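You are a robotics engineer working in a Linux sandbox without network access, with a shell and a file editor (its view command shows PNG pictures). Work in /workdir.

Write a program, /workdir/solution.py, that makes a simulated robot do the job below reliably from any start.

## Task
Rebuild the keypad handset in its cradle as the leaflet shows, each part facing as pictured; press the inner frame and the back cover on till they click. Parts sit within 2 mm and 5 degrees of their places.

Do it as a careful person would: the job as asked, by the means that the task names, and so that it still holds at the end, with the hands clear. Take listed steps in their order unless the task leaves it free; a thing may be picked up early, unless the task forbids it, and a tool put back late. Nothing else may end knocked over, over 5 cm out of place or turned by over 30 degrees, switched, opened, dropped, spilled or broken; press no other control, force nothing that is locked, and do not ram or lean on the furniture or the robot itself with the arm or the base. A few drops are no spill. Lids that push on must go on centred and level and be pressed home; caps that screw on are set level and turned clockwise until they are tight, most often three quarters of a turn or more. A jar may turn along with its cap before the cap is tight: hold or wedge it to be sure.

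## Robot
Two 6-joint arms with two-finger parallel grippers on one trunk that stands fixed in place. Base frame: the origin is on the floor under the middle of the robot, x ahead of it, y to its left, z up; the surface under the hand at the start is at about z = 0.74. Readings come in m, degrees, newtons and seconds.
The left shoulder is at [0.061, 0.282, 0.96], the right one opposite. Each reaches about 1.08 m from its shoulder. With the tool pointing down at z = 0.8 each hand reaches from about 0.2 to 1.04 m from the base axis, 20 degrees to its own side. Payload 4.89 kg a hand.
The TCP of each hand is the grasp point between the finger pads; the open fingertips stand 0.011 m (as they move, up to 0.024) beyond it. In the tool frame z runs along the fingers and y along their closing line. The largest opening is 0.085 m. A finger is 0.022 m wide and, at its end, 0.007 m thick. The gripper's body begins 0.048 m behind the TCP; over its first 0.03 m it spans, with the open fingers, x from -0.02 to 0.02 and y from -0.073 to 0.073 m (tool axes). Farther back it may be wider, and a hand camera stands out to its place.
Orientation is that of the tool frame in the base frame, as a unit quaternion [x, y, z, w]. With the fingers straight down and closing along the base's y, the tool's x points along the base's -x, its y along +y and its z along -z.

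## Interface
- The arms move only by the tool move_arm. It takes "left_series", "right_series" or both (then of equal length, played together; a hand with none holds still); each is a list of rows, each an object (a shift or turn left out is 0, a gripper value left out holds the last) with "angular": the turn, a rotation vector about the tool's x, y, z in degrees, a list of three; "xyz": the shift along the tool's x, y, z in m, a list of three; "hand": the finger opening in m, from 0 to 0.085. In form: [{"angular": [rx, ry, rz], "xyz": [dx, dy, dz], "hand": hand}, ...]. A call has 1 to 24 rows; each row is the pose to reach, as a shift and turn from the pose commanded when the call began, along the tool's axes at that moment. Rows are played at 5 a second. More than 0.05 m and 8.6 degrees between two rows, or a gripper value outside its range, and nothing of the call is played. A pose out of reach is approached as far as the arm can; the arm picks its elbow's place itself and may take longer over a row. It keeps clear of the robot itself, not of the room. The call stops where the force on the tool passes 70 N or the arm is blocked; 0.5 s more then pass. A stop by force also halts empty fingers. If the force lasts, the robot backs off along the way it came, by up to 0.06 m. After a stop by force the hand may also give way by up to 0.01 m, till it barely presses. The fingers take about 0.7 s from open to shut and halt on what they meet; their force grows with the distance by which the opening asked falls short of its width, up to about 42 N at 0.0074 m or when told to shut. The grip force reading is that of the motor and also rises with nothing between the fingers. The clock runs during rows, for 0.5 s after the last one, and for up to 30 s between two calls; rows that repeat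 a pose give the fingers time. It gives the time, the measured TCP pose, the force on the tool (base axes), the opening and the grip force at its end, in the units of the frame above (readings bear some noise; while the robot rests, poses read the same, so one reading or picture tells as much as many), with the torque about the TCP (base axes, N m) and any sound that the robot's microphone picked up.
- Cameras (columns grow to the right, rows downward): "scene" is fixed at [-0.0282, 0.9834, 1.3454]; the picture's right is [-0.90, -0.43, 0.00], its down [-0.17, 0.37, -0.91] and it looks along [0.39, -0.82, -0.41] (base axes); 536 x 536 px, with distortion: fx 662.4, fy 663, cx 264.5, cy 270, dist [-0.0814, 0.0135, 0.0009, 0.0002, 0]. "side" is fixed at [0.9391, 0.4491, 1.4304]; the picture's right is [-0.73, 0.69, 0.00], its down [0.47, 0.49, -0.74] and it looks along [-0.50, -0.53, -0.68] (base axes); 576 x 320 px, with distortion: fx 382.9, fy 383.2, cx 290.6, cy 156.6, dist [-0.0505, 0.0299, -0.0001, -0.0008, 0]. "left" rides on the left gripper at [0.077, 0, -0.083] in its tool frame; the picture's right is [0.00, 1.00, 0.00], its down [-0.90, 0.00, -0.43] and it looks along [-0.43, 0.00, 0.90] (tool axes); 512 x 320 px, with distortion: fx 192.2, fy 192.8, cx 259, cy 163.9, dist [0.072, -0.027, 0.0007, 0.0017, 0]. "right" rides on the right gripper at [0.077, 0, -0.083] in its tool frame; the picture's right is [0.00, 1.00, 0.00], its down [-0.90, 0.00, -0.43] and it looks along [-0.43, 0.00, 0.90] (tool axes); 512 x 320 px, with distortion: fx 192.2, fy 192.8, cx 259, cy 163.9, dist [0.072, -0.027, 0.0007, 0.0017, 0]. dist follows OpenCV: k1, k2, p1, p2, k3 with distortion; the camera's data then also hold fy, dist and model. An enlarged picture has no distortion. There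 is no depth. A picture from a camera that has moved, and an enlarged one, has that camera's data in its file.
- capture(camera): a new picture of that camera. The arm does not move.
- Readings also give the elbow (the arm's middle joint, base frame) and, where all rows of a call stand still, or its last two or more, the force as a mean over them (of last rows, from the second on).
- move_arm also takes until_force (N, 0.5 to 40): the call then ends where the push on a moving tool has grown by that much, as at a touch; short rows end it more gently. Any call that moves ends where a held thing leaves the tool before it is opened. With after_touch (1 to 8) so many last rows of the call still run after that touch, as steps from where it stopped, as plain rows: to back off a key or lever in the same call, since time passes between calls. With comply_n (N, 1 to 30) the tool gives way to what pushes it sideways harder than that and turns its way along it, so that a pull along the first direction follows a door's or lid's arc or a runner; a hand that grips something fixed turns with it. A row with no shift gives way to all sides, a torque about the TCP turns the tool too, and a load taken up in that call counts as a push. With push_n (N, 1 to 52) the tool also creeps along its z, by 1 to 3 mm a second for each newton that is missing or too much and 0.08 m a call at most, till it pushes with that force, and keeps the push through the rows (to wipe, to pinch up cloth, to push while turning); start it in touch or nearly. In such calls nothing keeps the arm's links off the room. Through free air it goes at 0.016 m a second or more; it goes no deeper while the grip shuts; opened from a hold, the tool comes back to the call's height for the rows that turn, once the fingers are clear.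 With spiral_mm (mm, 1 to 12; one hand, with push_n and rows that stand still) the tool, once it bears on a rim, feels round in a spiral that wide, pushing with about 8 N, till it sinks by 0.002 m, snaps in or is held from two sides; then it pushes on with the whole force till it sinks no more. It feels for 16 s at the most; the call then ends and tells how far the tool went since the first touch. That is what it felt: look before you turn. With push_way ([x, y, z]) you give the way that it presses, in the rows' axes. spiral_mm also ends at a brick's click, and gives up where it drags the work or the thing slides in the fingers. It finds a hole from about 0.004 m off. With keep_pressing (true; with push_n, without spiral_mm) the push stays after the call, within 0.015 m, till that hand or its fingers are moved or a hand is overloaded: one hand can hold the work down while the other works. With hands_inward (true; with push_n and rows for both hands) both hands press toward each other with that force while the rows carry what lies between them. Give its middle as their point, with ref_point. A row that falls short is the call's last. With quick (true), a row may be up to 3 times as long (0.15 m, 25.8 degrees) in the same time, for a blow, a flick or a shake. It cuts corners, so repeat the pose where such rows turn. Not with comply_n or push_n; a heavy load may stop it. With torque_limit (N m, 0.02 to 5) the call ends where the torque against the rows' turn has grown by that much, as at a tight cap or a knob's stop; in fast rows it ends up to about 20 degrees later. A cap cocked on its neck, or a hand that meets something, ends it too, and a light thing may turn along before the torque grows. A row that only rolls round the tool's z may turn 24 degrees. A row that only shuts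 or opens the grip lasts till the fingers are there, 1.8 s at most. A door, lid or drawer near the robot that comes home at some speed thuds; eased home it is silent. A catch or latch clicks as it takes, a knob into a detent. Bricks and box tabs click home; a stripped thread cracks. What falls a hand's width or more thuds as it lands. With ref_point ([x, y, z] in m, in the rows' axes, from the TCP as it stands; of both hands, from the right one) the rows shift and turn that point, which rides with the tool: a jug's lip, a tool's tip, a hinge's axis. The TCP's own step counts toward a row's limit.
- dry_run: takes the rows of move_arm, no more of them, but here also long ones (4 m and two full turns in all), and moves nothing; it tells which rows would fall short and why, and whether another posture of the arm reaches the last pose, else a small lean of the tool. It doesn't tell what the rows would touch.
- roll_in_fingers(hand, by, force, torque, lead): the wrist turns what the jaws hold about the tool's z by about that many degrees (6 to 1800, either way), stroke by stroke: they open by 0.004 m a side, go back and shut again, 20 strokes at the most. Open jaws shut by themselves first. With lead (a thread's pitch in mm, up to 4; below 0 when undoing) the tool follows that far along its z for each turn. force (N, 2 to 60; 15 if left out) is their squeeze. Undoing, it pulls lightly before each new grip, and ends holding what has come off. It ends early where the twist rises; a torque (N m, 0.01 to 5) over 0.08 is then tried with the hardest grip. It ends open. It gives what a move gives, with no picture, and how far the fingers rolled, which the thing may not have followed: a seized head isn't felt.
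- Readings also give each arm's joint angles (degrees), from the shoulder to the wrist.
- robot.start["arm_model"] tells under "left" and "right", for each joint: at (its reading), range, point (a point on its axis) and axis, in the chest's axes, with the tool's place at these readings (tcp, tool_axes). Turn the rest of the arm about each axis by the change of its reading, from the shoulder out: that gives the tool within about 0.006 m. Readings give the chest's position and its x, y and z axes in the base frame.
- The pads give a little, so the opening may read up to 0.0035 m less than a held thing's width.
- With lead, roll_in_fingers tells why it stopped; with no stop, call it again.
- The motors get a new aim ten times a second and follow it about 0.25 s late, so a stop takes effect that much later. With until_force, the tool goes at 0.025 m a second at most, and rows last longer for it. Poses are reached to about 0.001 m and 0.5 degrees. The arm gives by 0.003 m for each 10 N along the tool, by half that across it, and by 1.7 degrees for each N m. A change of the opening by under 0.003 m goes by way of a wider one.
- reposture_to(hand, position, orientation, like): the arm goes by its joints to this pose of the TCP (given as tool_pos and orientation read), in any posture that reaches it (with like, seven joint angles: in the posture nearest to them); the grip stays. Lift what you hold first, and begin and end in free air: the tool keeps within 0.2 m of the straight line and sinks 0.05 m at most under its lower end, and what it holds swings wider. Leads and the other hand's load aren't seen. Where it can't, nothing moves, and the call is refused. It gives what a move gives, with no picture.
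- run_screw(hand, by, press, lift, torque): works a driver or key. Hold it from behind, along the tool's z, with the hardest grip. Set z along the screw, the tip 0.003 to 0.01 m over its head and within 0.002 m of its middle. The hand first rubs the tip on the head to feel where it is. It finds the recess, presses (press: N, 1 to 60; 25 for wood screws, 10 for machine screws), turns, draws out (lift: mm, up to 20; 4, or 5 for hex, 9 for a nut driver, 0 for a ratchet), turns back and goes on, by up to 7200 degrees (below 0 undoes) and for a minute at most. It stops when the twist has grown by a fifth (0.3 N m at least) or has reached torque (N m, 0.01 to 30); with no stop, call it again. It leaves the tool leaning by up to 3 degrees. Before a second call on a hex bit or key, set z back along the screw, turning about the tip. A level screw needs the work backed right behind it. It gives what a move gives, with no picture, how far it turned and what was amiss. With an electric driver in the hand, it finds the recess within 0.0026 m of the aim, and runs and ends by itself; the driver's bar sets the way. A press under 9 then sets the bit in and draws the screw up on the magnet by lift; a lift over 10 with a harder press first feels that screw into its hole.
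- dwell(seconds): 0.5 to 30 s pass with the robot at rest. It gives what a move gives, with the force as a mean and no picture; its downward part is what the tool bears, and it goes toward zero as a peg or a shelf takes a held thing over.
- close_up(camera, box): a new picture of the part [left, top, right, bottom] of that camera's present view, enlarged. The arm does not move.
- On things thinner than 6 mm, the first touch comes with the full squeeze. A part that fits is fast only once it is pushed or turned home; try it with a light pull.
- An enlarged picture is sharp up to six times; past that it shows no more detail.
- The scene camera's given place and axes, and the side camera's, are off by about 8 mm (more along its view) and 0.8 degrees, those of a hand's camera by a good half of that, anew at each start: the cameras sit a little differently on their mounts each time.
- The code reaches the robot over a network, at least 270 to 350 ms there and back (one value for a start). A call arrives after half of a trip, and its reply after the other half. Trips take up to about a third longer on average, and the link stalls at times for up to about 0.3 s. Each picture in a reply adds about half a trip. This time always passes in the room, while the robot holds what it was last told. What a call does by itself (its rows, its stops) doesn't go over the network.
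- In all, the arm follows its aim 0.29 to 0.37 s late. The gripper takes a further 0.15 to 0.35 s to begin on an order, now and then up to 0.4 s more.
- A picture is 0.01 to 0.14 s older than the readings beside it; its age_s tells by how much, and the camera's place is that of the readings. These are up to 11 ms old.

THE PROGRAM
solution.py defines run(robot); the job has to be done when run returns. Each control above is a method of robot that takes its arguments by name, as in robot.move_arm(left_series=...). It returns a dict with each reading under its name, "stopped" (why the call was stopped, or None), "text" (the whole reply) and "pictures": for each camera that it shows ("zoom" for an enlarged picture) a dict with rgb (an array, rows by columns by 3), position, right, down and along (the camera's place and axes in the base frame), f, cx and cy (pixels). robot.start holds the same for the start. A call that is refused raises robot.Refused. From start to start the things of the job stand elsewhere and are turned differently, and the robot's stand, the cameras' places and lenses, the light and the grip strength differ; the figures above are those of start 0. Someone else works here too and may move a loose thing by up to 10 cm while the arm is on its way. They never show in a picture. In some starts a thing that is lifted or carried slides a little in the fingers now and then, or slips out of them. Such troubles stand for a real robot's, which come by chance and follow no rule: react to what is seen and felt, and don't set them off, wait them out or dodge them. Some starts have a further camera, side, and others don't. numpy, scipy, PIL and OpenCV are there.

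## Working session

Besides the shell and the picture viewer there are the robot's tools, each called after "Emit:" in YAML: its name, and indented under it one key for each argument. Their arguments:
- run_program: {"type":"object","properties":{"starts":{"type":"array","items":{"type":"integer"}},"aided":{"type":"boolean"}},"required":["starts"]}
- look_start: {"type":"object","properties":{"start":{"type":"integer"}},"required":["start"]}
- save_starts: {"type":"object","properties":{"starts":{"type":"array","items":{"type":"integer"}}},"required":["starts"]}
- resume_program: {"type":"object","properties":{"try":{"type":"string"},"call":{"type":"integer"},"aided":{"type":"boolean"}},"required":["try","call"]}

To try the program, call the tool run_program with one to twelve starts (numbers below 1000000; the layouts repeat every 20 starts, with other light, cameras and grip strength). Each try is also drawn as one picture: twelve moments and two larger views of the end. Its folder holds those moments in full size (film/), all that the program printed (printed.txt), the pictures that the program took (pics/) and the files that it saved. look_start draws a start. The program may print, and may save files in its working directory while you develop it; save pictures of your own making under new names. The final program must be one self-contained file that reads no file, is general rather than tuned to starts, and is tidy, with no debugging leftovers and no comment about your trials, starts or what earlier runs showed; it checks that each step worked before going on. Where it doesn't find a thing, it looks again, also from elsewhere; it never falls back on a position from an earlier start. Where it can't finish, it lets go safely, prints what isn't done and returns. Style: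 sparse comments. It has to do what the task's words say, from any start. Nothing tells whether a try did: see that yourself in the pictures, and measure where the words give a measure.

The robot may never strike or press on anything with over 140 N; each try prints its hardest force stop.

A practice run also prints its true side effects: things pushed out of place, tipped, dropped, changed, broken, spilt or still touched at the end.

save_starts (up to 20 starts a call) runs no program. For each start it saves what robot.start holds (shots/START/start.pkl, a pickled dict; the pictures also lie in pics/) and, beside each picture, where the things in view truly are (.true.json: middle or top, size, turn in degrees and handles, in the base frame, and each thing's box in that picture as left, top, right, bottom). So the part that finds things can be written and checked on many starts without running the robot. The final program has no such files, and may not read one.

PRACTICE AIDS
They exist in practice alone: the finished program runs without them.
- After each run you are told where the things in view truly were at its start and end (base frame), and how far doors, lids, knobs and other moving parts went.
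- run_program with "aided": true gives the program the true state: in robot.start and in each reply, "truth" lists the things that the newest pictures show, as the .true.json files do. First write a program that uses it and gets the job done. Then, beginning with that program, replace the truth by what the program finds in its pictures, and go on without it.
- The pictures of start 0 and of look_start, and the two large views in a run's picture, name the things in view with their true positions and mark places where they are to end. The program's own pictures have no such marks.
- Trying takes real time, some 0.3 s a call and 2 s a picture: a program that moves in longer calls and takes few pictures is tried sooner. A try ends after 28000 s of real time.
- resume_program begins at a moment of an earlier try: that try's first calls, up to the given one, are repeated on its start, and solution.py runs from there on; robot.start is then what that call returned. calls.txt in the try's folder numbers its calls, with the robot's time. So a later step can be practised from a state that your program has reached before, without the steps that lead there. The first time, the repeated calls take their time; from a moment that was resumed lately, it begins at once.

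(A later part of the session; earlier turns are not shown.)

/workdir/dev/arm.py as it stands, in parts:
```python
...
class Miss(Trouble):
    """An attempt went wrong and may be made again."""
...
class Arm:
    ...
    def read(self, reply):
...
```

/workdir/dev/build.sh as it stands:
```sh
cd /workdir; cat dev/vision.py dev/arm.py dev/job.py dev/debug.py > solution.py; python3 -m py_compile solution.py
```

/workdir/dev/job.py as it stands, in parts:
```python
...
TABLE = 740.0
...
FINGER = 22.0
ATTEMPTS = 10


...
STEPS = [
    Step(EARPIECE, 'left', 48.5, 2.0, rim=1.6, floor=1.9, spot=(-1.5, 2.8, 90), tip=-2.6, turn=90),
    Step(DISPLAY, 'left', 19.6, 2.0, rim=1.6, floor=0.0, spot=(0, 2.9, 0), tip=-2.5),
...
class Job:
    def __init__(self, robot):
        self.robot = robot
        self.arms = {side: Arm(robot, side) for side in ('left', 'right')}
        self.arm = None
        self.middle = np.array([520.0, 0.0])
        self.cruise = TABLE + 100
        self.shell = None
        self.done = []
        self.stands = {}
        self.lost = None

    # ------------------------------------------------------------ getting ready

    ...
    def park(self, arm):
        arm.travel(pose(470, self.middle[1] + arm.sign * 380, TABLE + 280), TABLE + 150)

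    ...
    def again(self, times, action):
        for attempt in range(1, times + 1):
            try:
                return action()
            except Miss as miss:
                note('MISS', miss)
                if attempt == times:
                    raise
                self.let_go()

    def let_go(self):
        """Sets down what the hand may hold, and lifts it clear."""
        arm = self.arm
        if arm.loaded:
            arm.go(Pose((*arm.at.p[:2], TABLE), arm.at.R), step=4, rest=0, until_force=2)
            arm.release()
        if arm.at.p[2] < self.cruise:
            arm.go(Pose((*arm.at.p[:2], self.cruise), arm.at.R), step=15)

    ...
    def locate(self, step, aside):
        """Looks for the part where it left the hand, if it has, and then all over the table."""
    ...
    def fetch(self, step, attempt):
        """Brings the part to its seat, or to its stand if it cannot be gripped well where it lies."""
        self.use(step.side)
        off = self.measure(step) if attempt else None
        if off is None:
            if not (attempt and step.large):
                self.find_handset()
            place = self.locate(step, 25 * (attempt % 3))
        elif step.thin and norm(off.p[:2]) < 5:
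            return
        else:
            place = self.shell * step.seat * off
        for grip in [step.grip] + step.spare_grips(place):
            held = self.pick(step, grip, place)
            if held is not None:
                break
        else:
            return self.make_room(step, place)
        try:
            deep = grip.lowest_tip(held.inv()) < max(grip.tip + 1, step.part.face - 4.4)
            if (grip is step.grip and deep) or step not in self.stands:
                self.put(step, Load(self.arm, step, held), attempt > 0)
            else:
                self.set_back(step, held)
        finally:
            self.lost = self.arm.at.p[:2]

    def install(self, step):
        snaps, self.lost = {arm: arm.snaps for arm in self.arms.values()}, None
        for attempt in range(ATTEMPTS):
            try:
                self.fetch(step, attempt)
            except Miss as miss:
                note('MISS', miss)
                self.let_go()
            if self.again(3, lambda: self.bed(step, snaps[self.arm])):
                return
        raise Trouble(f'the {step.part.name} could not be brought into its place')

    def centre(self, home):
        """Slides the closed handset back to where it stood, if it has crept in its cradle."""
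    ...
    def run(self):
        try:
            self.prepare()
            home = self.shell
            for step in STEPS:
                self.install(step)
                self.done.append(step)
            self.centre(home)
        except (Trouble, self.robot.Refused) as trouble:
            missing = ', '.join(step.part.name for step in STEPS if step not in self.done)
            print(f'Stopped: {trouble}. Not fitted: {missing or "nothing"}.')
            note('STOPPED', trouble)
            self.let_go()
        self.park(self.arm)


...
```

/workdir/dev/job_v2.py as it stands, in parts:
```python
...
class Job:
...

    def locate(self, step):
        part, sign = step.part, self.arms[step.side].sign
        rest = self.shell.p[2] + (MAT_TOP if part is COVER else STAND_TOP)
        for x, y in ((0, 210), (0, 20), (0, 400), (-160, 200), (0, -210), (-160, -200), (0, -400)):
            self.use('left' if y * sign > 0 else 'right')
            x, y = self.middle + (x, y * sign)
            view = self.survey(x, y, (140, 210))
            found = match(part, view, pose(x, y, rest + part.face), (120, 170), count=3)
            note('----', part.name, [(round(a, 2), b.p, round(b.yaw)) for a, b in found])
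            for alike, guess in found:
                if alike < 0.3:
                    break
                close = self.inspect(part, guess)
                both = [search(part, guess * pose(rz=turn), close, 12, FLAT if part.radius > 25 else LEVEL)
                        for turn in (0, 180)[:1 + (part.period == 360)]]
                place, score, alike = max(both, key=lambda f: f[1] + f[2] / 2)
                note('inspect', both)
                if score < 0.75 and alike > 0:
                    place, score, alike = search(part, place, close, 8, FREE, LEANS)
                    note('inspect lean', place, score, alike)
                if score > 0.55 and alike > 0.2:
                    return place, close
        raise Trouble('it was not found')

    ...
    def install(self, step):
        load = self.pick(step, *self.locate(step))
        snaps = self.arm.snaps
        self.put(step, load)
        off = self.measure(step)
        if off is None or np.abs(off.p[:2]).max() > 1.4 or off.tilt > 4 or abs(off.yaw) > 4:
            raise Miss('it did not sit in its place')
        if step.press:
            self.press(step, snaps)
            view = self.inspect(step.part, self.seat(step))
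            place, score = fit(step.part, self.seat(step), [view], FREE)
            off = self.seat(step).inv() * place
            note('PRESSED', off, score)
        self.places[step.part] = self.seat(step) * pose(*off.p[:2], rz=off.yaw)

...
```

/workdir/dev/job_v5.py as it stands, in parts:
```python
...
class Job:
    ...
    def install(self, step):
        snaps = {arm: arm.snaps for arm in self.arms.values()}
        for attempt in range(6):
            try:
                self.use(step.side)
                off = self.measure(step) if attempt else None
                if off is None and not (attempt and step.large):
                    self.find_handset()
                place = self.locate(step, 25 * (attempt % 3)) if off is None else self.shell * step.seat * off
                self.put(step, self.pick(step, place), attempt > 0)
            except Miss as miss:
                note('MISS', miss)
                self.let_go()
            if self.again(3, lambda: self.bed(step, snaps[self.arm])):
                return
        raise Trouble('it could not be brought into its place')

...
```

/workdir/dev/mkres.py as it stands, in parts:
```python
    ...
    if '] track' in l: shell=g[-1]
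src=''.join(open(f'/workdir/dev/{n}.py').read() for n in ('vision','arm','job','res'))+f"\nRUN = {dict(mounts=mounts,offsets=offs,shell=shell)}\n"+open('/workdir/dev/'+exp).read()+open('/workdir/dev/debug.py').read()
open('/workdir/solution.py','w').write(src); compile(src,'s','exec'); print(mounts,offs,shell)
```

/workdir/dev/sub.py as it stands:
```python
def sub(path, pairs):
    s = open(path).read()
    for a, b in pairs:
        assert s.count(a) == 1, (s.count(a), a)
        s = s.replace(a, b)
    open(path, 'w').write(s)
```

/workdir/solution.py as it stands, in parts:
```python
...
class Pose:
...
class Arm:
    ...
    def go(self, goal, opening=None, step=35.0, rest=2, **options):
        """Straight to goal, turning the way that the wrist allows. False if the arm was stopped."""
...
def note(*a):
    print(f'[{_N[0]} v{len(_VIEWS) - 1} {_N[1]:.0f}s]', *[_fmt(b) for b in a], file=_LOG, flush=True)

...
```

```bash
cd /workdir; sed -n 285,322p dev/job.py; cat dev/digest.py
```

```text
    def find_handset(self):
        """Follows the handset, and looks all round for it if it is gone from its place."""
        if self.track():
            return
        model, last = handset(self.done, []), self.shell
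        view = self.survey(*last.p[:2], (170, 150))
        for _, self.shell in match(model, view, last * pose(z=model.face), (110, 110), np.arange(-30, 31, 3), count=3):
            if self.track():
                self.middle = self.shell.p[:2]
                return
        self.shell = last
        raise Miss('the handset was not found')

    def locate(self, step, aside):
        """Looks for the part where it left the hand, if it has, and then all over the table."""
        part, sign = step.part, self.arms[step.side].sign
        rest = self.shell.p[2] + (MAT_TOP if part is COVER else STAND_TOP)
        areas = [] if self.lost is None else [(self.lost, np.array([60, 80]))]
        areas += [(self.middle + (x - aside, y * sign + aside), np.array([120, 170]))
                  for x, y in ((0, 210), (0, 20), (0, 400), (-160, 200), (0, -210), (-160, -200), (0, -400))]
        for (x, y), half in areas:
            self.use('left' if y - self.middle[1] + 100 * sign > 0 else 'right')
            try:
                view = self.survey(x, y, half + (20, 40))
                found = match(part, view, pose(x, y, rest + part.face), half, count=3)
                note('----', part.name, [(round(a, 2), b.p, round(b.yaw)) for a, b in found])
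                for guess in (guess for alike, guess in found if alike > 0.2):
                    views = [self.inspect(part, guess, ahead) for ahead in (45, 0)]
                    place = find(part, [guess, guess * pose(rz=180)][:1 + (part.period == 360)], views, 12)
                    if place is not None:
                        return self.rested(step, place, views)
            except Miss:
                continue
        raise Miss('it was not found')

    def rested(self, step, place, views):
        """The pose made level, if the part lies flat on a stand or on the mat."""
        part = step.part
import re,glob,sys
for d in sorted(glob.glob(f'/workdir/runs/{sys.argv[1]}_start*'),key=lambda s:int(s.split('start')[1])):
    print('==',d.split('/')[-1]); line='';part=None
    for l in open(d+'/log.txt'):
        n=l[1:].split()[0] if l[0]=='[' else ''
        m=re.search(r'---- (.*?) \(\(',l)
        if m:
            if m[1]!=part:
                if re.search('SAB|NUDGE|MISS|SHIFT|HIGH|SLID|STOP|wig|met|None|Trace|SLIP|GAVE|SETB',line): print('  ',line)
                part=m[1]; line=f'{part[:7]}@{n}:'
            else: line+=' look'
        m=re.search(r'(SABOTAGE|RESULT) .*?<\[(.*?)\] \[(.*?)\]>',l)
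        if m:
            p=[float(v) for v in (m[2]+' '+m[3]).split()]
            line+=f' {m[1][:3]}({p[0]:.1f},{p[1]:.1f},t{(p[3]**2+p[4]**2)**.5:.0f},y{p[5]:.0f})'
        if 'RESULT' in l and 'None' in l: line+=' -'
        m=re.search(r'(FEEL|HIGH) \D+?(-?[\d.]+) \[',l)
        if m: line+=f' {m[1]}{m[2]}'
        if 'SHIFT' in l: line+=' SHIFT'
        if 'SHELLSAB' in l: line+=' SHELL'
        m=re.search(r'NUDGE \[(.*?)\]',l)
        if m: line+=' NUDGE('+','.join(f'{float(v):.0f}' for v in m[1].split()[:2])+')'
        m=re.search(r'track aside <\[(.*?)\].*> ([\d.]+)',l)
        if m: line+=' aside('+','.join(f'{float(v):.1f}' for v in m[1].split()[:2])+f' s{m[2]})'
        if 'WIGGLE' in l: line+=' wig'
        if 'met something' in l and 'MISS' not in l: line+=' met'
        m=re.search(r'SLID \[(.*?)\]',l)
        if m: line+=' SLID('+','.join(f'{float(v):.1f}' for v in m[1].split())+')'
        m=re.search(r'(MISS|STOPPED) (.*)',l)
        if m and 'simulated' not in l: line+=f' {m[1]}@{n}[{m[2][:22]}]'
        m=re.search(r'SIMSLIP (\w+) ([\d.]+)',l)
        if m: line+=f' SLIP@{n}({m[1][:3]}{m[2]})'
        m=re.search(r'LIES <\[(.*?)\] \[(.*?)\]>',l)
        if m and ('SLIP' in line or 'MISS' in line):
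            p=[float(v) for v in (m[1]+' '+m[2]).split()]
            line+=f' LIES({p[0]:.0f},{p[1]:.0f},{p[2]:.1f},t{(p[3]**2+p[4]**2)**.5:.0f})'
        m=re.search(r'gripped ([\d.]+) ([\d.]+) ([\d.]+)',l)
        if m and ('SLIP' in line or 'MISS' in line): line+=f' g{float(m[1]):.0f}/{float(m[2]):.0f}N/d{float(m[3]):.1f}'
        m=re.search(r'SHOVE \[(.*?)\]',l)
        if m: line+=f' SHOVE@{n}({float(m[1].split()[0]):.0f},{float(m[1].split()[2]):.0f})'
        if 'DRAG' in l: line+=f' DRAG@{n}'
        if 'SETBACK' in l: line+=' SETBACK'
        if 'GAVEUP' in l: line+=' **GAVEUP**'
        if 'Traceback' in l: line+=' Traceback'
    print('  ',line)
```

```bash
cd /workdir; python3 - <<'E'
exec(open('/workdir/dev/sub.py').read())
sub('/workdir/dev/job.py', [("tip=-2.6, turn=90)", "tip=-1.0, turn=90)"),
('''    def locate(self, step, aside):
        """Looks for the part where it left the hand, if it has, and then all over the table."""
        part, sign = step.part, self.arms[step.side].sign
''','''    def locate(self, step):
        """Looks for the part where it left the hand, if it has, and then all over the table."""
        part, sign, aside = step.part, self.arms[step.side].sign, 25 * self.searches
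'''),
("        raise Miss('it was not found')\n", "        self.searches += 1\n        raise (Miss if self.searches < SEARCHES else Trouble)(f'the {part.name} was not found')\n"),
("self.locate(step, 25 * (attempt % 3))", "self.locate(step)"),
("ATTEMPTS = 10\n", "ATTEMPTS, SEARCHES = 10, 3\n"),
("        self.lost = None\n\n", "        self.lost, self.searches = None, 0\n\n"),
("        snaps, self.lost = {arm: arm.snaps for arm in self.arms.values()}, None\n", "        snaps = {arm: arm.snaps for arm in self.arms.values()}\n        self.lost, self.searches = None, 0\n"),
])
E
sh dev/build.sh
```

```text
(no output)
```

Emit:
run_program:
  starts: [21,60,61,62,63,64,65,66,67,68,69,70]
  aided: true

```text
start 21: the program ran to its end; ended at 754 s after 445 calls; force stops 0; side effects: none; picture: runs/037_start21/film.png
truly, at the start (base frame, m): white keypad middle [0.363, 0.145, 0.756], turned -90.0 degrees; silver display middle [0.463, 0.145, 0.756], turned -90.0 degrees; small black earpiece middle [0.488, 0.215, 0.756], turned -90.0 degrees; green main board middle [0.413, 0.295, 0.756], turned -90.0 degrees; square phone camera middle [0.413, 0.215, 0.758], turned -90.0 degrees; round vibration motor middle [0.338, 0.215, 0.757], turned -90.0 degrees; gold loudspeaker middle [0.493, -0.12, 0.757], turned -90.0 degrees; orange sim card middle [0.428, -0.12, 0.755], turned -90.0 degrees; yellow battery middle [0.343, -0.12, 0.758], turned -90.0 degrees; grey inner frame middle [0.413, -0.045, 0.759], turned -90.0 degrees; blue back cover middle [0.399, -0.234, 0.755], turned 8.0 degrees; keypad phone leaflet middle [0.706, -0.022, 0.873], turned -103.0 degrees; yellow spares carton middle [0.917, -0.422, 0.815], turned -86.0 degrees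; white spares carton middle [0.92, -0.415, 0.785], turned -93.0 degrees; teal spares carton middle [0.918, -0.42, 0.755], turned -88.0 degrees; blue front shell middle [0.413, 0.05, 0.767], turned -90.0 degrees
truly, at the end (base frame, m): white keypad middle [0.387, 0.05, 0.765], turned -90.0 degrees; silver display middle [0.433, 0.05, 0.765], turned -90.0 degrees; small black earpiece middle [0.461, 0.05, 0.765], turned -90.0 degrees; green main board middle [0.414, 0.05, 0.768], turned -90.0 degrees; square phone camera middle [0.461, 0.05, 0.772], turned -91.0 degrees; gold loudspeaker middle [0.37, 0.05, 0.772], turned -90.0 degrees; yellow battery middle [0.409, 0.05, 0.774], turned -90.0 degrees; grey inner frame middle [0.413, 0.05, 0.772], turned -90.0 degrees; blue back cover middle [0.413, 0.05, 0.771], turned -90.0 degrees; keypad phone leaflet middle [0.706, -0.022, 0.873], turned -103.0 degrees

start 60: the program ran to its end; ended at 750 s after 443 calls; force stops 0; side effects: none; picture: runs/037_start60/film.png
truly, at the start (base frame, m): white keypad middle [0.463, 0.145, 0.756], turned -90.0 degrees; silver display middle [0.563, 0.145, 0.756], turned -90.0 degrees; small black earpiece middle [0.588, 0.215, 0.756], turned -90.0 degrees; green main board middle [0.513, 0.295, 0.756], turned -90.0 degrees; square phone camera middle [0.513, 0.215, 0.758], turned -90.0 degrees; round vibration motor middle [0.438, 0.215, 0.757], turned -90.0 degrees; gold loudspeaker middle [0.593, -0.12, 0.757], turned -90.0 degrees; orange sim card middle [0.528, -0.12, 0.755], turned -90.0 degrees; yellow battery middle [0.443, -0.12, 0.758], turned -90.0 degrees; grey inner frame middle [0.513, -0.045, 0.759], turned -90.0 degrees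; blue back cover middle [0.537, -0.291, 0.753], turned -26.0 degrees; blue front shell middle [0.513, 0.05, 0.767], turned -90.0 degrees; aluminium cradle middle [0.513, 0.05, 0.757], turned -90.0 degrees; green work board middle [0.513, 0.05, 0.747], turned -90.0 degrees; keypad phone leaflet middle [0.803, -0.01, 0.873], turned -85.0 degrees
truly, at the end (base frame, m): white keypad middle [0.488, 0.051, 0.765], turned -90.0 degrees; silver display middle [0.533, 0.05, 0.765], turned -90.0 degrees; small black earpiece middle [0.562, 0.05, 0.765], turned -91.0 degrees; green main board middle [0.514, 0.051, 0.768], turned -91.0 degrees; square phone camera middle [0.561, 0.05, 0.772], turned -91.0 degrees; round vibration motor middle [0.546, 0.05, 0.77], turned -90.0 degrees; gold loudspeaker middle [0.471, 0.05, 0.772], turned -90.0 degrees; orange sim card middle [0.509, 0.05, 0.77], turned -90.0 degrees; yellow battery middle [0.509, 0.05, 0.774], turned -90.0 degrees; grey inner frame middle [0.514, 0.05, 0.772], turned -90.0 degrees; blue back cover middle [0.514, 0.05, 0.771], turned -90.0 degrees

start 61: the program ran to its end; ended at 792 s after 448 calls; force stops 0; side effects: none; picture: runs/037_start61/film.png
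truly, at the start (base frame, m): white keypad middle [0.363, 0.145, 0.756], turned -90.0 degrees; silver display middle [0.463, 0.145, 0.756], turned -90.0 degrees; small black earpiece middle [0.488, 0.215, 0.756], turned -90.0 degrees; green main board middle [0.413, 0.295, 0.756], turned -90.0 degrees; square phone camera middle [0.413, 0.215, 0.758], turned -90.0 degrees; round vibration motor middle [0.338, 0.215, 0.757], turned -90.0 degrees; gold loudspeaker middle [0.493, -0.12, 0.757], turned -90.0 degrees; orange sim card middle [0.428, -0.12, 0.755], turned -90.0 degrees; yellow battery middle [0.343, -0.12, 0.758], turned -90.0 degrees; grey inner frame middle [0.413, -0.045, 0.759], turned -90.0 degrees; blue back cover middle [0.399, -0.234, 0.755], turned 8.0 degrees; keypad phone leaflet middle [0.706, -0.022, 0.873], turned -103.0 degrees; yellow spares carton middle [0.917, -0.422, 0.815], turned -86.0 degrees; blue front shell middle [0.413, 0.05, 0.767], turned -90.0 degrees; aluminium cradle middle [0.413, 0.05, 0.757], turned -90.0 degrees; white spares carton middle [0.92, -0.415, 0.785], turned -93.0 degrees
truly, at the end (base frame, m): white keypad middle [0.387, 0.05, 0.765], turned -90.0 degrees; silver display middle [0.432, 0.05, 0.765], turned -90.0 degrees; small black earpiece middle [0.461, 0.05, 0.765], turned -91.0 degrees; green main board middle [0.413, 0.05, 0.768], turned -90.0 degrees; square phone camera middle [0.46, 0.05, 0.772], turned -91.0 degrees; yellow battery middle [0.408, 0.05, 0.774], turned -90.0 degrees; grey inner frame middle [0.413, 0.05, 0.772], turned -90.0 degrees; blue back cover middle [0.413, 0.05, 0.771], turned -90.0 degrees; keypad phone leaflet middle [0.706, -0.022, 0.873], turned -103.0 degrees

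start 62: the program ran to its end; ended at 779 s after 450 calls; force stops 0; side effects: none; picture: runs/037_start62/film.png
truly, at the start (base frame, m): white keypad middle [0.363, 0.045, 0.756], turned -90.0 degrees; silver display middle [0.463, 0.045, 0.756], turned -90.0 degrees; small black earpiece middle [0.488, 0.115, 0.756], turned -90.0 degrees; green main board middle [0.413, 0.195, 0.756], turned -90.0 degrees; square phone camera middle [0.413, 0.115, 0.758], turned -90.0 degrees; round vibration motor middle [0.338, 0.115, 0.757], turned -90.0 degrees; gold loudspeaker middle [0.493, -0.22, 0.757], turned -90.0 degrees; orange sim card middle [0.428, -0.22, 0.755], turned -90.0 degrees; yellow battery middle [0.343, -0.22, 0.758], turned -90.0 degrees; grey inner frame middle [0.413, -0.145, 0.759], turned -90.0 degrees; blue back cover middle [0.345, -0.334, 0.755], turned -4.0 degrees; yellow spares carton middle [0.917, -0.522, 0.815], turned -86.0 degrees; keypad phone leaflet middle [0.717, -0.092, 0.873], turned -89.0 degrees; white spares carton middle [0.92, -0.515, 0.785], turned -93.0 degrees; blue front shell middle [0.413, -0.05, 0.767], turned -90.0 degrees; aluminium cradle middle [0.413, -0.05, 0.757], turned -90.0 degrees
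truly, at the end (base frame, m): white keypad middle [0.387, -0.05, 0.765], turned -90.0 degrees; silver display middle [0.433, -0.05, 0.765], turned -90.0 degrees; small black earpiece middle [0.462, -0.05, 0.765], turned -91.0 degrees; green main board middle [0.414, -0.049, 0.768], turned -90.0 degrees; square phone camera middle [0.461, -0.049, 0.772], turned -90.0 degrees; gold loudspeaker middle [0.371, -0.05, 0.772], turned -90.0 degrees; orange sim card middle [0.409, -0.05, 0.77], turned -91.0 degrees; yellow battery middle [0.409, -0.05, 0.774], turned -90.0 degrees; grey inner frame middle [0.414, -0.05, 0.772], turned -90.0 degrees; blue back cover middle [0.414, -0.05, 0.771], turned -90.0 degrees

start 63: the program ran to its end; ended at 765 s after 447 calls; force stops 0; side effects: none; picture: runs/037_start63/film.png
truly, at the start (base frame, m): white keypad middle [0.363, 0.145, 0.756], turned -90.0 degrees; silver display middle [0.463, 0.145, 0.756], turned -90.0 degrees; small black earpiece middle [0.488, 0.215, 0.756], turned -90.0 degrees; green main board middle [0.413, 0.295, 0.756], turned -90.0 degrees; square phone camera middle [0.413, 0.215, 0.758], turned -90.0 degrees; round vibration motor middle [0.338, 0.215, 0.757], turned -90.0 degrees; gold loudspeaker middle [0.493, -0.12, 0.757], turned -90.0 degrees; orange sim card middle [0.428, -0.12, 0.755], turned -90.0 degrees; yellow battery middle [0.343, -0.12, 0.758], turned -90.0 degrees; grey inner frame middle [0.413, -0.045, 0.759], turned -90.0 degrees; blue back cover middle [0.431, -0.182, 0.755], turned 84.0 degrees; blue front shell middle [0.413, 0.05, 0.767], turned -90.0 degrees; keypad phone leaflet middle [0.713, 0.087, 0.873], turned -79.0 degrees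; aluminium cradle middle [0.413, 0.05, 0.757], turned -90.0 degrees; green work board middle [0.413, 0.05, 0.747], turned -90.0 degrees
truly, at the end (base frame, m): white keypad middle [0.387, 0.05, 0.765], turned -90.0 degrees; silver display middle [0.433, 0.05, 0.765], turned -90.0 degrees; small black earpiece middle [0.462, 0.051, 0.765], turned -90.0 degrees; green main board middle [0.414, 0.05, 0.768], turned -90.0 degrees; square phone camera middle [0.462, 0.05, 0.772], turned -91.0 degrees; round vibration motor middle [0.447, 0.05, 0.77], turned -90.0 degrees; gold loudspeaker middle [0.371, 0.051, 0.772], turned -90.0 degrees; orange sim card middle [0.41, 0.051, 0.77], turned -90.0 degrees; yellow battery middle [0.409, 0.051, 0.774], turned -90.0 degrees; grey inner frame middle [0.414, 0.05, 0.772], turned -90.0 degrees; blue back cover middle [0.414, 0.05, 0.771], turned -90.0 degrees

start 64: the program ran to its end; ended at 875 s after 467 calls; force stops 0; side effects: none; picture: runs/037_start64/film.png
truly, at the start (base frame, m): white keypad middle [0.413, 0.145, 0.756], turned -90.0 degrees; silver display middle [0.513, 0.145, 0.756], turned -90.0 degrees; small black earpiece middle [0.538, 0.215, 0.756], turned -90.0 degrees; green main board middle [0.463, 0.295, 0.756], turned -90.0 degrees; square phone camera middle [0.463, 0.215, 0.758], turned -90.0 degrees; round vibration motor middle [0.388, 0.215, 0.757], turned -90.0 degrees; gold loudspeaker middle [0.543, -0.12, 0.757], turned -90.0 degrees; orange sim card middle [0.478, -0.12, 0.755], turned -90.0 degrees; yellow battery middle [0.393, -0.12, 0.758], turned -90.0 degrees; grey inner frame middle [0.463, -0.045, 0.759], turned -90.0 degrees; blue back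 cover middle [0.51, -0.283, 0.753], turned 69.0 degrees; keypad phone leaflet middle [0.733, 0.128, 0.873], turned -88.0 degrees; blue front shell middle [0.463, 0.05, 0.767], turned -90.0 degrees; aluminium cradle middle [0.463, 0.05, 0.757], turned -90.0 degrees; green work board middle [0.463, 0.05, 0.747], turned -90.0 degrees
truly, at the end (base frame, m): white keypad middle [0.437, 0.05, 0.765], turned -90.0 degrees; silver display middle [0.483, 0.05, 0.765], turned -90.0 degrees; small black earpiece middle [0.512, 0.05, 0.765], turned -90.0 degrees; green main board middle [0.463, 0.05, 0.768], turned -90.0 degrees; square phone camera middle [0.511, 0.051, 0.772], turned -90.0 degrees; yellow battery middle [0.459, 0.05, 0.774], turned -90.0 degrees; grey inner frame middle [0.464, 0.05, 0.772], turned -90.0 degrees; blue back cover middle [0.464, 0.05, 0.771], turned -90.0 degrees; keypad phone leaflet middle [0.733, 0.128, 0.873], turned -88.0 degrees

start 65: the program ran to its end; ended at 775 s after 443 calls; force stops 0; side effects: none; picture: runs/037_start65/film.png
truly, at the start (base frame, m): white keypad middle [0.413, 0.045, 0.756], turned -90.0 degrees; silver display middle [0.513, 0.045, 0.756], turned -90.0 degrees; small black earpiece middle [0.538, 0.115, 0.756], turned -90.0 degrees; green main board middle [0.463, 0.195, 0.756], turned -90.0 degrees; square phone camera middle [0.463, 0.115, 0.758], turned -90.0 degrees; round vibration motor middle [0.388, 0.115, 0.757], turned -90.0 degrees; gold loudspeaker middle [0.543, -0.22, 0.757], turned -90.0 degrees; orange sim card middle [0.478, -0.22, 0.755], turned -90.0 degrees; yellow battery middle [0.393, -0.22, 0.758], turned -90.0 degrees; grey inner frame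 middle [0.463, -0.145, 0.759], turned -90.0 degrees; blue back cover middle [0.568, -0.333, 0.755], turned 1.0 degrees; keypad phone leaflet middle [0.758, -0.028, 0.873], turned -94.0 degrees; blue front shell middle [0.463, -0.05, 0.767], turned -90.0 degrees; aluminium cradle middle [0.463, -0.05, 0.757], turned -90.0 degrees; green work board middle [0.463, -0.05, 0.747], turned -90.0 degrees
truly, at the end (base frame, m): white keypad middle [0.437, -0.049, 0.765], turned -90.0 degrees; silver display middle [0.483, -0.049, 0.765], turned -90.0 degrees; small black earpiece middle [0.512, -0.05, 0.765], turned -90.0 degrees; green main board middle [0.464, -0.049, 0.768], turned -90.0 degrees; square phone camera middle [0.511, -0.05, 0.772], turned -90.0 degrees; gold loudspeaker middle [0.42, -0.049, 0.772], turned -90.0 degrees; orange sim card middle [0.459, -0.049, 0.77], turned -90.0 degrees; yellow battery middle [0.459, -0.05, 0.774], turned -90.0 degrees; grey inner frame middle [0.464, -0.05, 0.772], turned -90.0 degrees; blue back cover middle [0.464, -0.05, 0.771], turned -90.0 degrees

start 66: the program ran to its end; ended at 757 s after 451 calls; force stops 0; side effects: none; picture: runs/037_start66/film.png
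truly, at the start (base frame, m): white keypad middle [0.563, 0.145, 0.756], turned -90.0 degrees; silver display middle [0.663, 0.145, 0.756], turned -90.0 degrees; small black earpiece middle [0.688, 0.215, 0.756], turned -90.0 degrees; green main board middle [0.613, 0.295, 0.756], turned -90.0 degrees; square phone camera middle [0.613, 0.215, 0.758], turned -90.0 degrees; round vibration motor middle [0.538, 0.215, 0.757], turned -90.0 degrees; gold loudspeaker middle [0.693, -0.12, 0.757], turned -90.0 degrees; orange sim card middle [0.628, -0.12, 0.755], turned -90.0 degrees; yellow battery middle [0.543, -0.12, 0.758], turned -90.0 degrees; grey inner frame middle [0.613, -0.045, 0.759], turned -90.0 degrees; blue back cover middle [0.632, -0.281, 0.754], turned -125.0 degrees; blue front shell middle [0.613, 0.05, 0.767], turned -90.0 degrees; aluminium cradle middle [0.613, 0.05, 0.757], turned -90.0 degrees; green work board middle [0.613, 0.05, 0.747], turned -90.0 degrees; keypad phone leaflet middle [0.875, 0.06, 0.873], turned -88.0 degrees
truly, at the end (base frame, m): white keypad middle [0.587, 0.05, 0.765], turned -90.0 degrees; silver display middle [0.633, 0.05, 0.765], turned -90.0 degrees; small black earpiece middle [0.662, 0.05, 0.765], turned -90.0 degrees; green main board middle [0.614, 0.05, 0.768], turned -90.0 degrees; square phone camera middle [0.661, 0.049, 0.772], turned -89.0 degrees; round vibration motor middle [0.647, 0.05, 0.77], turned -89.0 degrees; gold loudspeaker middle [0.57, 0.05, 0.772], turned -89.0 degrees; orange sim card middle [0.609, 0.05, 0.77], turned -90.0 degrees; yellow battery middle [0.609, 0.05, 0.774], turned -90.0 degrees; grey inner frame middle [0.614, 0.05, 0.772], turned -90.0 degrees; blue back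 cover middle [0.614, 0.05, 0.771], turned -90.0 degrees

start 67: the program ran to its end; ended at 841 s after 486 calls; force stops 0; side effects: none; picture: runs/037_start67/film.png
truly, at the start (base frame, m): white keypad middle [0.363, 0.145, 0.756], turned -90.0 degrees; silver display middle [0.463, 0.145, 0.756], turned -90.0 degrees; small black earpiece middle [0.488, 0.215, 0.756], turned -90.0 degrees; green main board middle [0.413, 0.295, 0.756], turned -90.0 degrees; square phone camera middle [0.413, 0.215, 0.758], turned -90.0 degrees; round vibration motor middle [0.338, 0.215, 0.757], turned -90.0 degrees; gold loudspeaker middle [0.493, -0.12, 0.757], turned -90.0 degrees; orange sim card middle [0.428, -0.12, 0.755], turned -90.0 degrees; yellow battery middle [0.343, -0.12, 0.758], turned -90.0 degrees; grey inner frame middle [0.413, -0.045, 0.759], turned -90.0 degrees; blue back cover middle [0.369, -0.265, 0.755], turned -170.0 degrees; keypad phone leaflet middle [0.703, 0.076, 0.873], turned -91.0 degrees; blue front shell middle [0.413, 0.05, 0.767], turned -90.0 degrees; aluminium cradle middle [0.413, 0.05, 0.757], turned -90.0 degrees; green work board middle [0.413, 0.05, 0.747], turned -90.0 degrees
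truly, at the end (base frame, m): white keypad middle [0.387, 0.05, 0.765], turned -90.0 degrees; silver display middle [0.432, 0.051, 0.765], turned -90.0 degrees; small black earpiece middle [0.461, 0.05, 0.765], turned -90.0 degrees; green main board middle [0.413, 0.05, 0.768], turned -90.0 degrees; square phone camera middle [0.46, 0.05, 0.772], turned -90.0 degrees; gold loudspeaker middle [0.37, 0.051, 0.772], turned -90.0 degrees; orange sim card middle [0.408, 0.05, 0.77], turned -89.0 degrees; yellow battery middle [0.408, 0.051, 0.774], turned -90.0 degrees; grey inner frame middle [0.413, 0.05, 0.772], turned -90.0 degrees; blue back cover middle [0.413, 0.05, 0.771], turned -90.0 degrees

start 68: the program ran to its end; ended at 827 s after 470 calls; force stops 0; side effects: none; picture: runs/037_start68/film.png
truly, at the start (base frame, m): white keypad middle [0.463, 0.145, 0.756], turned -90.0 degrees; silver display middle [0.563, 0.145, 0.756], turned -90.0 degrees; small black earpiece middle [0.588, 0.215, 0.756], turned -90.0 degrees; green main board middle [0.513, 0.295, 0.756], turned -90.0 degrees; square phone camera middle [0.513, 0.215, 0.758], turned -90.0 degrees; round vibration motor middle [0.438, 0.215, 0.757], turned -90.0 degrees; gold loudspeaker middle [0.593, -0.12, 0.757], turned -90.0 degrees; orange sim card middle [0.528, -0.12, 0.755], turned -90.0 degrees; yellow battery middle [0.443, -0.12, 0.758], turned -90.0 degrees; grey inner frame middle [0.513, -0.045, 0.759], turned -90.0 degrees; blue back cover middle [0.471, -0.262, 0.755], turned 38.0 degrees; keypad phone leaflet middle [0.784, 0.011, 0.873], turned -90.0 degrees; blue front shell middle [0.513, 0.05, 0.767], turned -90.0 degrees; aluminium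 cradle middle [0.513, 0.05, 0.757], turned -90.0 degrees; green work board middle [0.513, 0.05, 0.747], turned -90.0 degrees
truly, at the end (base frame, m): white keypad middle [0.487, 0.05, 0.765], turned -90.0 degrees; silver display middle [0.533, 0.051, 0.765], turned -90.0 degrees; small black earpiece middle [0.562, 0.051, 0.765], turned -90.0 degrees; green main board middle [0.513, 0.051, 0.768], turned -90.0 degrees; square phone camera middle [0.561, 0.051, 0.772], turned -90.0 degrees; gold loudspeaker middle [0.47, 0.051, 0.772], turned -90.0 degrees; orange sim card middle [0.509, 0.051, 0.77], turned -90.0 degrees; yellow battery middle [0.509, 0.051, 0.774], turned -90.0 degrees; grey inner frame middle [0.513, 0.05, 0.772], turned -90.0 degrees; blue back cover middle [0.513, 0.05, 0.771], turned -90.0 degrees

start 69: the program ran to its end; ended at 730 s after 446 calls; force stops 0; side effects: none; picture: runs/037_start69/film.png
truly, at the start (base frame, m): white keypad middle [0.463, 0.095, 0.756], turned -90.0 degrees; silver display middle [0.563, 0.095, 0.756], turned -90.0 degrees; small black earpiece middle [0.588, 0.165, 0.756], turned -90.0 degrees; green main board middle [0.513, 0.245, 0.756], turned -90.0 degrees; square phone camera middle [0.513, 0.165, 0.758], turned -90.0 degrees; round vibration motor middle [0.438, 0.165, 0.757], turned -90.0 degrees; gold loudspeaker middle [0.593, -0.17, 0.757], turned -90.0 degrees; orange sim card middle [0.528, -0.17, 0.755], turned -90.0 degrees; yellow battery middle [0.443, -0.17, 0.758], turned -90.0 degrees; grey inner frame middle [0.513, -0.095, 0.759], turned -90.0 degrees; blue back cover middle [0.479, -0.284, 0.755], turned -14.0 degrees; keypad phone leaflet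 middle [0.809, 0.004, 0.873], turned -87.0 degrees; blue front shell middle [0.513, 0.0, 0.767], turned -90.0 degrees; aluminium cradle middle [0.513, 0.0, 0.757], turned -90.0 degrees; green work board middle [0.513, 0.0, 0.747], turned -90.0 degrees
truly, at the end (base frame, m): white keypad middle [0.487, 0.0, 0.765], turned -90.0 degrees; silver display middle [0.533, 0.0, 0.765], turned -90.0 degrees; small black earpiece middle [0.562, 0.0, 0.765], turned -90.0 degrees; green main board middle [0.514, 0.0, 0.768], turned -90.0 degrees; square phone camera middle [0.561, 0.0, 0.772], turned -90.0 degrees; yellow battery middle [0.509, 0.0, 0.774], turned -90.0 degrees; grey inner frame middle [0.514, 0.0, 0.772], turned -90.0 degrees; blue back cover middle [0.514, 0.0, 0.771], turned -90.0 degrees

start 70: the program ran to its end; ended at 788 s after 445 calls; force stops 0; side effects: none; picture: runs/037_start70/film.png
truly, at the start (base frame, m): white keypad middle [0.463, 0.145, 0.756], turned -90.0 degrees; silver display middle [0.563, 0.145, 0.756], turned -90.0 degrees; small black earpiece middle [0.588, 0.215, 0.756], turned -90.0 degrees; green main board middle [0.513, 0.295, 0.756], turned -90.0 degrees; square phone camera middle [0.513, 0.215, 0.758], turned -90.0 degrees; round vibration motor middle [0.438, 0.215, 0.757], turned -90.0 degrees; gold loudspeaker middle [0.593, -0.12, 0.757], turned -90.0 degrees; orange sim card middle [0.528, -0.12, 0.755], turned -90.0 degrees; yellow battery middle [0.443, -0.12, 0.758], turned -90.0 degrees; grey inner frame middle [0.513, -0.045, 0.759], turned -90.0 degrees; blue back cover middle [0.631, -0.201, 0.755], turned -1.0 degrees; blue front shell middle [0.513, 0.05, 0.767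], turned -90.0 degrees; aluminium cradle middle [0.513, 0.05, 0.757], turned -90.0 degrees; green work board middle [0.513, 0.05, 0.747], turned -90.0 degrees; keypad phone leaflet middle [0.811, 0.006, 0.873], turned -93.0 degrees
truly, at the end (base frame, m): white keypad middle [0.488, 0.05, 0.765], turned -91.0 degrees; silver display middle [0.533, 0.05, 0.765], turned -91.0 degrees; small black earpiece middle [0.562, 0.05, 0.765], turned -90.0 degrees; green main board middle [0.514, 0.05, 0.768], turned -90.0 degrees; square phone camera middle [0.561, 0.05, 0.772], turned -92.0 degrees; round vibration motor middle [0.547, 0.05, 0.77], turned -91.0 degrees; gold loudspeaker middle [0.47, 0.05, 0.772], turned -90.0 degrees; orange sim card middle [0.509, 0.05, 0.77], turned -89.0 degrees; yellow battery middle [0.509, 0.05, 0.774], turned -90.0 degrees; grey inner frame middle [0.514, 0.05, 0.772], turned -90.0 degrees; blue back cover middle [0.514, 0.05, 0.771], turned -90.0 degrees
```

```bash
cd /workdir; python3 dev/digest.py 037 | cut -c1-300; for d in runs/037_start*; do grep  "DROP\|RESULT" $d/log.txt | head -2 | cut -d'>' -f1 | cut -d']' -f2- | tr '\n' ' '; echo; done; cat runs/037*/printed.txt
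```

```text
== 037_start21
   main bo@152: SLID(0.0,-2.8,-1.2) SLID(-0.0,-2.8,-1.2) RES(0.3,0.6,t0,y0) FEEL-0.25
   back co@403: RES(-0.8,-0.1,t1,y-0) FEEL0.15 RES(0.5,0.0,t1,y-0)
== 037_start60
   back co@400: RES(0.0,0.3,t1,y0) FEEL0.05 RES(0.8,0.2,t1,y0)
== 037_start61
   back co@403: RES(0.1,0.2,t0,y0) FEEL0.25 RES(0.1,0.1,t0,y-0)
== 037_start62
   back co@406: RES(0.1,-0.2,t0,y-0) FEEL0.05 RES(0.7,0.4,t0,y0)
== 037_start63
   inner f@255: SLID(-0.1,0.1,1.1) RES(-0.1,0.3,t0,y0) FEEL0.15
   back co@404: RES(-0.5,-0.0,t1,y0) FEEL0.10 RES(0.9,0.2,t0,y-0)
== 037_start64
   back co@401: MISS@412[it slipped out of the ] - - look LIES(506,-297,744.9,t9) g50/15N/d10.0 aside(0.2,0.2 s0.41) RES(-0.4,-0.1,t1,y0) FEEL0.05 RES(0.3,-0.1,t1,y0)
== 037_start65
   back co@400: RES(-0.2,-0.2,t1,y0) FEEL-0.10 RES(-0.4,0.0,t1,y0)
== 037_start66
   back co@408: RES(-0.2,0.4,t1,y0) FEEL-0.05 RES(0.7,0.0,t0,y0)
== 037_start67
   earpiec@46: SLID(-0.3,0.5,1.1) RES(0.2,0.0,t1,y-0) FEEL0.20
   camera@225: SLID(0.1,-1.5,-0.1) SLID(0.1,-1.5,0.1) RES(0.8,-0.2,t0,y0) FEEL0.00
   back co@418: MISS@430[it slipped out of the ] - - look look LIES(366,-251,747.9,t0) g50/6N/d10.9 aside(0.2,0.2 s0.11) RES(-0.8,-0.4,t3,y0) FEEL1.00 RES(-0.2,0.3,t1,y0)
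== 037_start68
   SIM car@338: RES(0.5,0.6,t1,y-0) HIGH0.65 NUDGE(1,-0) RES(0.5,0.7,t1,y-0) FEEL0.35
   back co@428: RES(-0.3,-0.1,t0,y-0) FEEL0.20 RES(0.2,0.2,t0,y0)
== 037_start69
   main bo@149: SLID(0.0,-2.4,-0.1) SLID(0.0,-2.4,-0.1) RES(-0.0,0.1,t0,y0) FEEL-0.15
   back co@405: RES(-0.1,0.2,t0,y-0) FEEL0.95 RES(0.6,0.2,t0,y0)
== 037_start70
   back co@403: RES(-0.5,-0.3,t1,y0) FEEL0.05 RES(0.5,0.1,t1,y0)
 DROP <[-0.04  0.24  4.13] [-0.03 -0.32  0.02]  RESULT earpiece <[ 0.27  0.63 -0.22] [ 0.5  -0.64  0.15] 
 DROP <[-0.08  0.54  3.22] [ 0.38 -0.08  0.04]  RESULT earpiece <[0.28 0.06 0.31] [-0.61  1.27 -1.29] 
 DROP <[0.14 0.1  4.14] [ 0.19  0.08 -0.16]  RESULT earpiece <[-0.38  0.09  1.17] [-0.71  1.91 -1.04] 
 DROP <[-0.04 -0.05  4.36] [ 0.48 -0.16 -0.39]  RESULT earpiece <[0.01 0.2  0.02] [ 0.01  0.34 -0.45] 
 DROP <[-0.26 -0.01  3.94] [-0.15  0.24 -0.07]  RESULT earpiece <[ 0.29  0.19 -0.2 ] [-0.23  0.51  0.18] 
 DROP <[-0.37  0.22  4.45] [ 0.28  0.32 -0.06]  RESULT earpiece <[-0.49  0.6   0.82] [ 0.4   0.85 -0.05] 
 DROP <[-0.14 -0.34  4.19] [-0.26 -0.08  0.19]  RESULT earpiece <[0.23 0.16 0.13] [-0.2  -1.42  0.19] 
 DROP <[0.03 0.32 4.14] [-0.1   0.08 -0.08]  RESULT earpiece <[ 0.01  0.48 -0.05] [-0.08 -0.87 -0.19] 
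 DROP <[0.15 0.06 4.85] [-0.36  0.    0.33]  RESULT earpiece <[ 0.25  0.04 -0.73] [-0.62  0.31 -0.04] 
 DROP <[-0.21  0.19  4.2 ] [0.48 0.16 0.21]  RESULT earpiece <[-0.26  0.48  0.49] [-0.2  -0.04  1.5 ] 
 DROP <[0.56 0.1  3.21] [ 0.08 -0.41 -0.18]  RESULT earpiece <[ 0.49 -0.07  0.11] [ 0.08 -0.76  0.47] 
 DROP <[-0.17  0.02  4.12] [ 0.36  0.   -0.1 ]  RESULT earpiece <[-0.48  0.11  0.34] [-0.35  1.68 -0.11] 
```

```bash
cd /workdir; cp dev/job.py dev/job_v8.py; cp dev/arm.py dev/arm_v8.py; cp dev/vision.py dev/vision_v8.py; cat > dev/final.py <<'E'
import re
s = ''.join(open(f'/workdir/dev/{n}.py').read() for n in ('vision', 'arm', 'job'))
s = re.sub(r'( +)if not (arm\.settle\(.*\)):\n +note\(.*\n(?!\1    )', r'\1\2\n', s)
s = re.sub(r'^ +note\(.*\n', '', s, flags=re.M)
s = s.replace('except Miss as miss:', 'except Miss:')
assert 'note(' not in s and 'truth' not in s
open('/workdir/solution.py', 'w').write(s)
print(len(s.splitlines()), 'lines; longest', max(map(len, s.splitlines())))
E
python3 dev/final.py; python3 -m py_compile solution.py; python3 -m pyflakes solution.py 2>&1 | head; awk 'length > 120 {print FNR": "length}' solution.py; grep -n "#" solution.py
```

```text
1136 lines; longest 120
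python3.13: No module named pyflakes
9:# ---------------------------------------------------------------- geometry
52:# ---------------------------------------------------------------- the parts
53:# A part's frame has x toward the handset's top, y to the left, and z up from its underside.
157:# Its black body does not show between the fingers or in its socket.
180:# A fit may catch on the wrong row of keys, contacts or holes, so it starts from several places.
186:# ---------------------------------------------------------------- seeing
270:    # The rays of two views may pass each other by up to 1 mm.
381:# ---------------------------------------------------------------- the arms
382:# A hand's frame lies at its TCP, with z up and x ahead when the fingers point down and close along y.
485:            # The joints move in steps, so a short move is made by way of a longer one, with a slight lean.
549:# ---------------------------------------------------------------- the job
552:MAT_TOP, STAND_TOP = -13.9, -6.9  # from the front shell's underside
694:    # ------------------------------------------------------------ getting ready
802:    # ------------------------------------------------------------ finding things
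887:    # ------------------------------------------------------------ fitting a part
921:            # A firm pinch on a narrow edge would squeeze the part out.
979:                # The fingers find no room lower down, so the part falls the last few millimetres.
```

```bash
cd /workdir; python3 - <<'E'
exec(open('/workdir/dev/sub.py').read())
sub('/workdir/dev/job.py', [
("        self.arm = None\n", "        self.arm = self.arms['left']\n"),
('''        if arm.loaded:
            arm.go(Pose((*arm.at.p[:2], TABLE)''','''        if arm.loaded:
            arm.loaded = False
            arm.go(Pose((*arm.at.p[:2], TABLE)'''),
('''            self.centre(home)
''','''            self.centre(home)
            self.park(self.arm)
'''),
('''            self.let_go()
        self.park(self.arm)
''','''            self.let_go()
'''),
])
E
python3 dev/final.py; python3 - <<'E'
import ast,re
s=open('/workdir/solution.py').read()
t=ast.parse(s)
names=set()
for n in ast.walk(t):
    if isinstance(n,(ast.FunctionDef,ast.ClassDef)): names.add(n.name)
    if isinstance(n,ast.Name) and isinstance(n.ctx,ast.Store): names.add(n.id)
    if isinstance(n,ast.Attribute) and isinstance(n.ctx,ast.Store): names.add(n.attr)
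    if isinstance(n,ast.alias): names.add(n.asname or n.name)
print([n for n in names if len(re.findall(r'\b'+n+r'\b',s))<2])
for f in ast.walk(t):
    if isinstance(f,ast.FunctionDef):
        st={n.id for n in ast.walk(f) if isinstance(n,ast.Name) and isinstance(n.ctx,ast.Store)}|{a.arg for a in f.args.args}
        ld={n.id for n in ast.walk(f) if isinstance(n,ast.Name) and isinstance(n.ctx,ast.Load)}
        if st-ld-{'_'}: print(f.name,st-ld)
E
sed -n '/def pick/,/def make_room/p' solution.py; sed -n '/def again/,/# ---/p' solution.py; tail -42 solution.py
```

```text
1137 lines; longest 120
['__mul__', '__call__']
    def pick(self, step, grip, place):
        """Tries to take the part by this grip. Gives its pose in the hand, or None if the fingers find no room."""
        arm, part = self.arm, step.part
        depth = lambda hand: part.face - grip.lowest_tip((place * grip.base).inv() * hand)
        goal = self.reach_for(step, grip, place)
        if depth(goal) < grip.least:
            return None
        top = place(np.c_[box(0, 0, *part.size[:2]), np.full(8, part.size[2])])[:, 2].max()
        clear = top + 7 if self.on_stand(place) else max(top + 7, self.top() + 2)
        up = (place * grip.base).R[:, 2]
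        above = goal.moved(*(up * (clear - grip.lowest_tip(goal)) / up[2]))
        arm.travel(above, self.cruise, opening=grip.width + 8)
        place, score = fit(part, place, [arm.look_at(part, place)], NEAR if step.large else LEVEL)
        if score < 0.45:
            raise Miss('it is no longer where it was seen')
        goal = self.reach_for(step, grip, place)
        arm.settle(goal, 0.7, 0.45)
        if -1 < depth(arm.at) < 2.4:
            arm.touch(1.5, goal.p[2] - 1.5)
        if depth(arm.at) > grip.least:
            # A firm pinch on a narrow edge would squeeze the part out.
            arm.grip(grip.width - np.clip(depth(arm.at) + 0.3, 2.2, 3))
            if arm.squeeze > 2:
                arm.loaded = True
                base = place * grip.base
                return Pose((arm.at.inv() * base).p * (1, 0, 1), self.hand_for(step, grip, base).inv().R)
            arm.grip(grip.width + 8)
        arm.go(above, step=10, rest=0)

    def make_room(self, step, place):
    def again(self, times, action):
        for attempt in range(1, times + 1):
            try:
                return action()
            except Miss:
                if attempt == times:
                    raise
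                self.let_go()

    def let_go(self):
        """Sets down what the hand may hold, and lifts it clear."""
        arm = self.arm
        if arm.loaded:
            arm.loaded = False
            arm.go(Pose((*arm.at.p[:2], TABLE), arm.at.R), step=4, rest=0, until_force=2)
            arm.release()
        if arm.at.p[2] < self.cruise:
            arm.go(Pose((*arm.at.p[:2], self.cruise), arm.at.R), step=15)

    # ------------------------------------------------------------ finding things
                self.set_back(step, held)
        finally:
            self.lost = self.arm.at.p[:2]

    def install(self, step):
        snaps = {arm: arm.snaps for arm in self.arms.values()}
        self.lost, self.searches = None, 0
        for attempt in range(ATTEMPTS):
            try:
                self.fetch(step, attempt)
            except Miss:
                self.let_go()
            if self.again(3, lambda: self.bed(step, snaps[self.arm])):
                return
        raise Trouble(f'the {step.part.name} could not be brought into its place')

    def centre(self, home):
        """Slides the closed handset back to where it stood, if it has crept in its cradle."""
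        self.shell = home
        for _ in range(2):
            off = self.measure(STEPS[-1])
            if off is None or not 1.3 < norm(off.p[:2]) < 6:
                break
            self.shift(STEPS[-1], off)

    def run(self):
        try:
            self.prepare()
            home = self.shell
            for step in STEPS:
                self.install(step)
                self.done.append(step)
            self.centre(home)
            self.park(self.arm)
        except (Trouble, self.robot.Refused) as trouble:
            missing = ', '.join(step.part.name for step in STEPS if step not in self.done)
            print(f'Stopped: {trouble}. Not fitted: {missing or "nothing"}.')
            self.let_go()


def run(robot):
    Job(robot).run()
```

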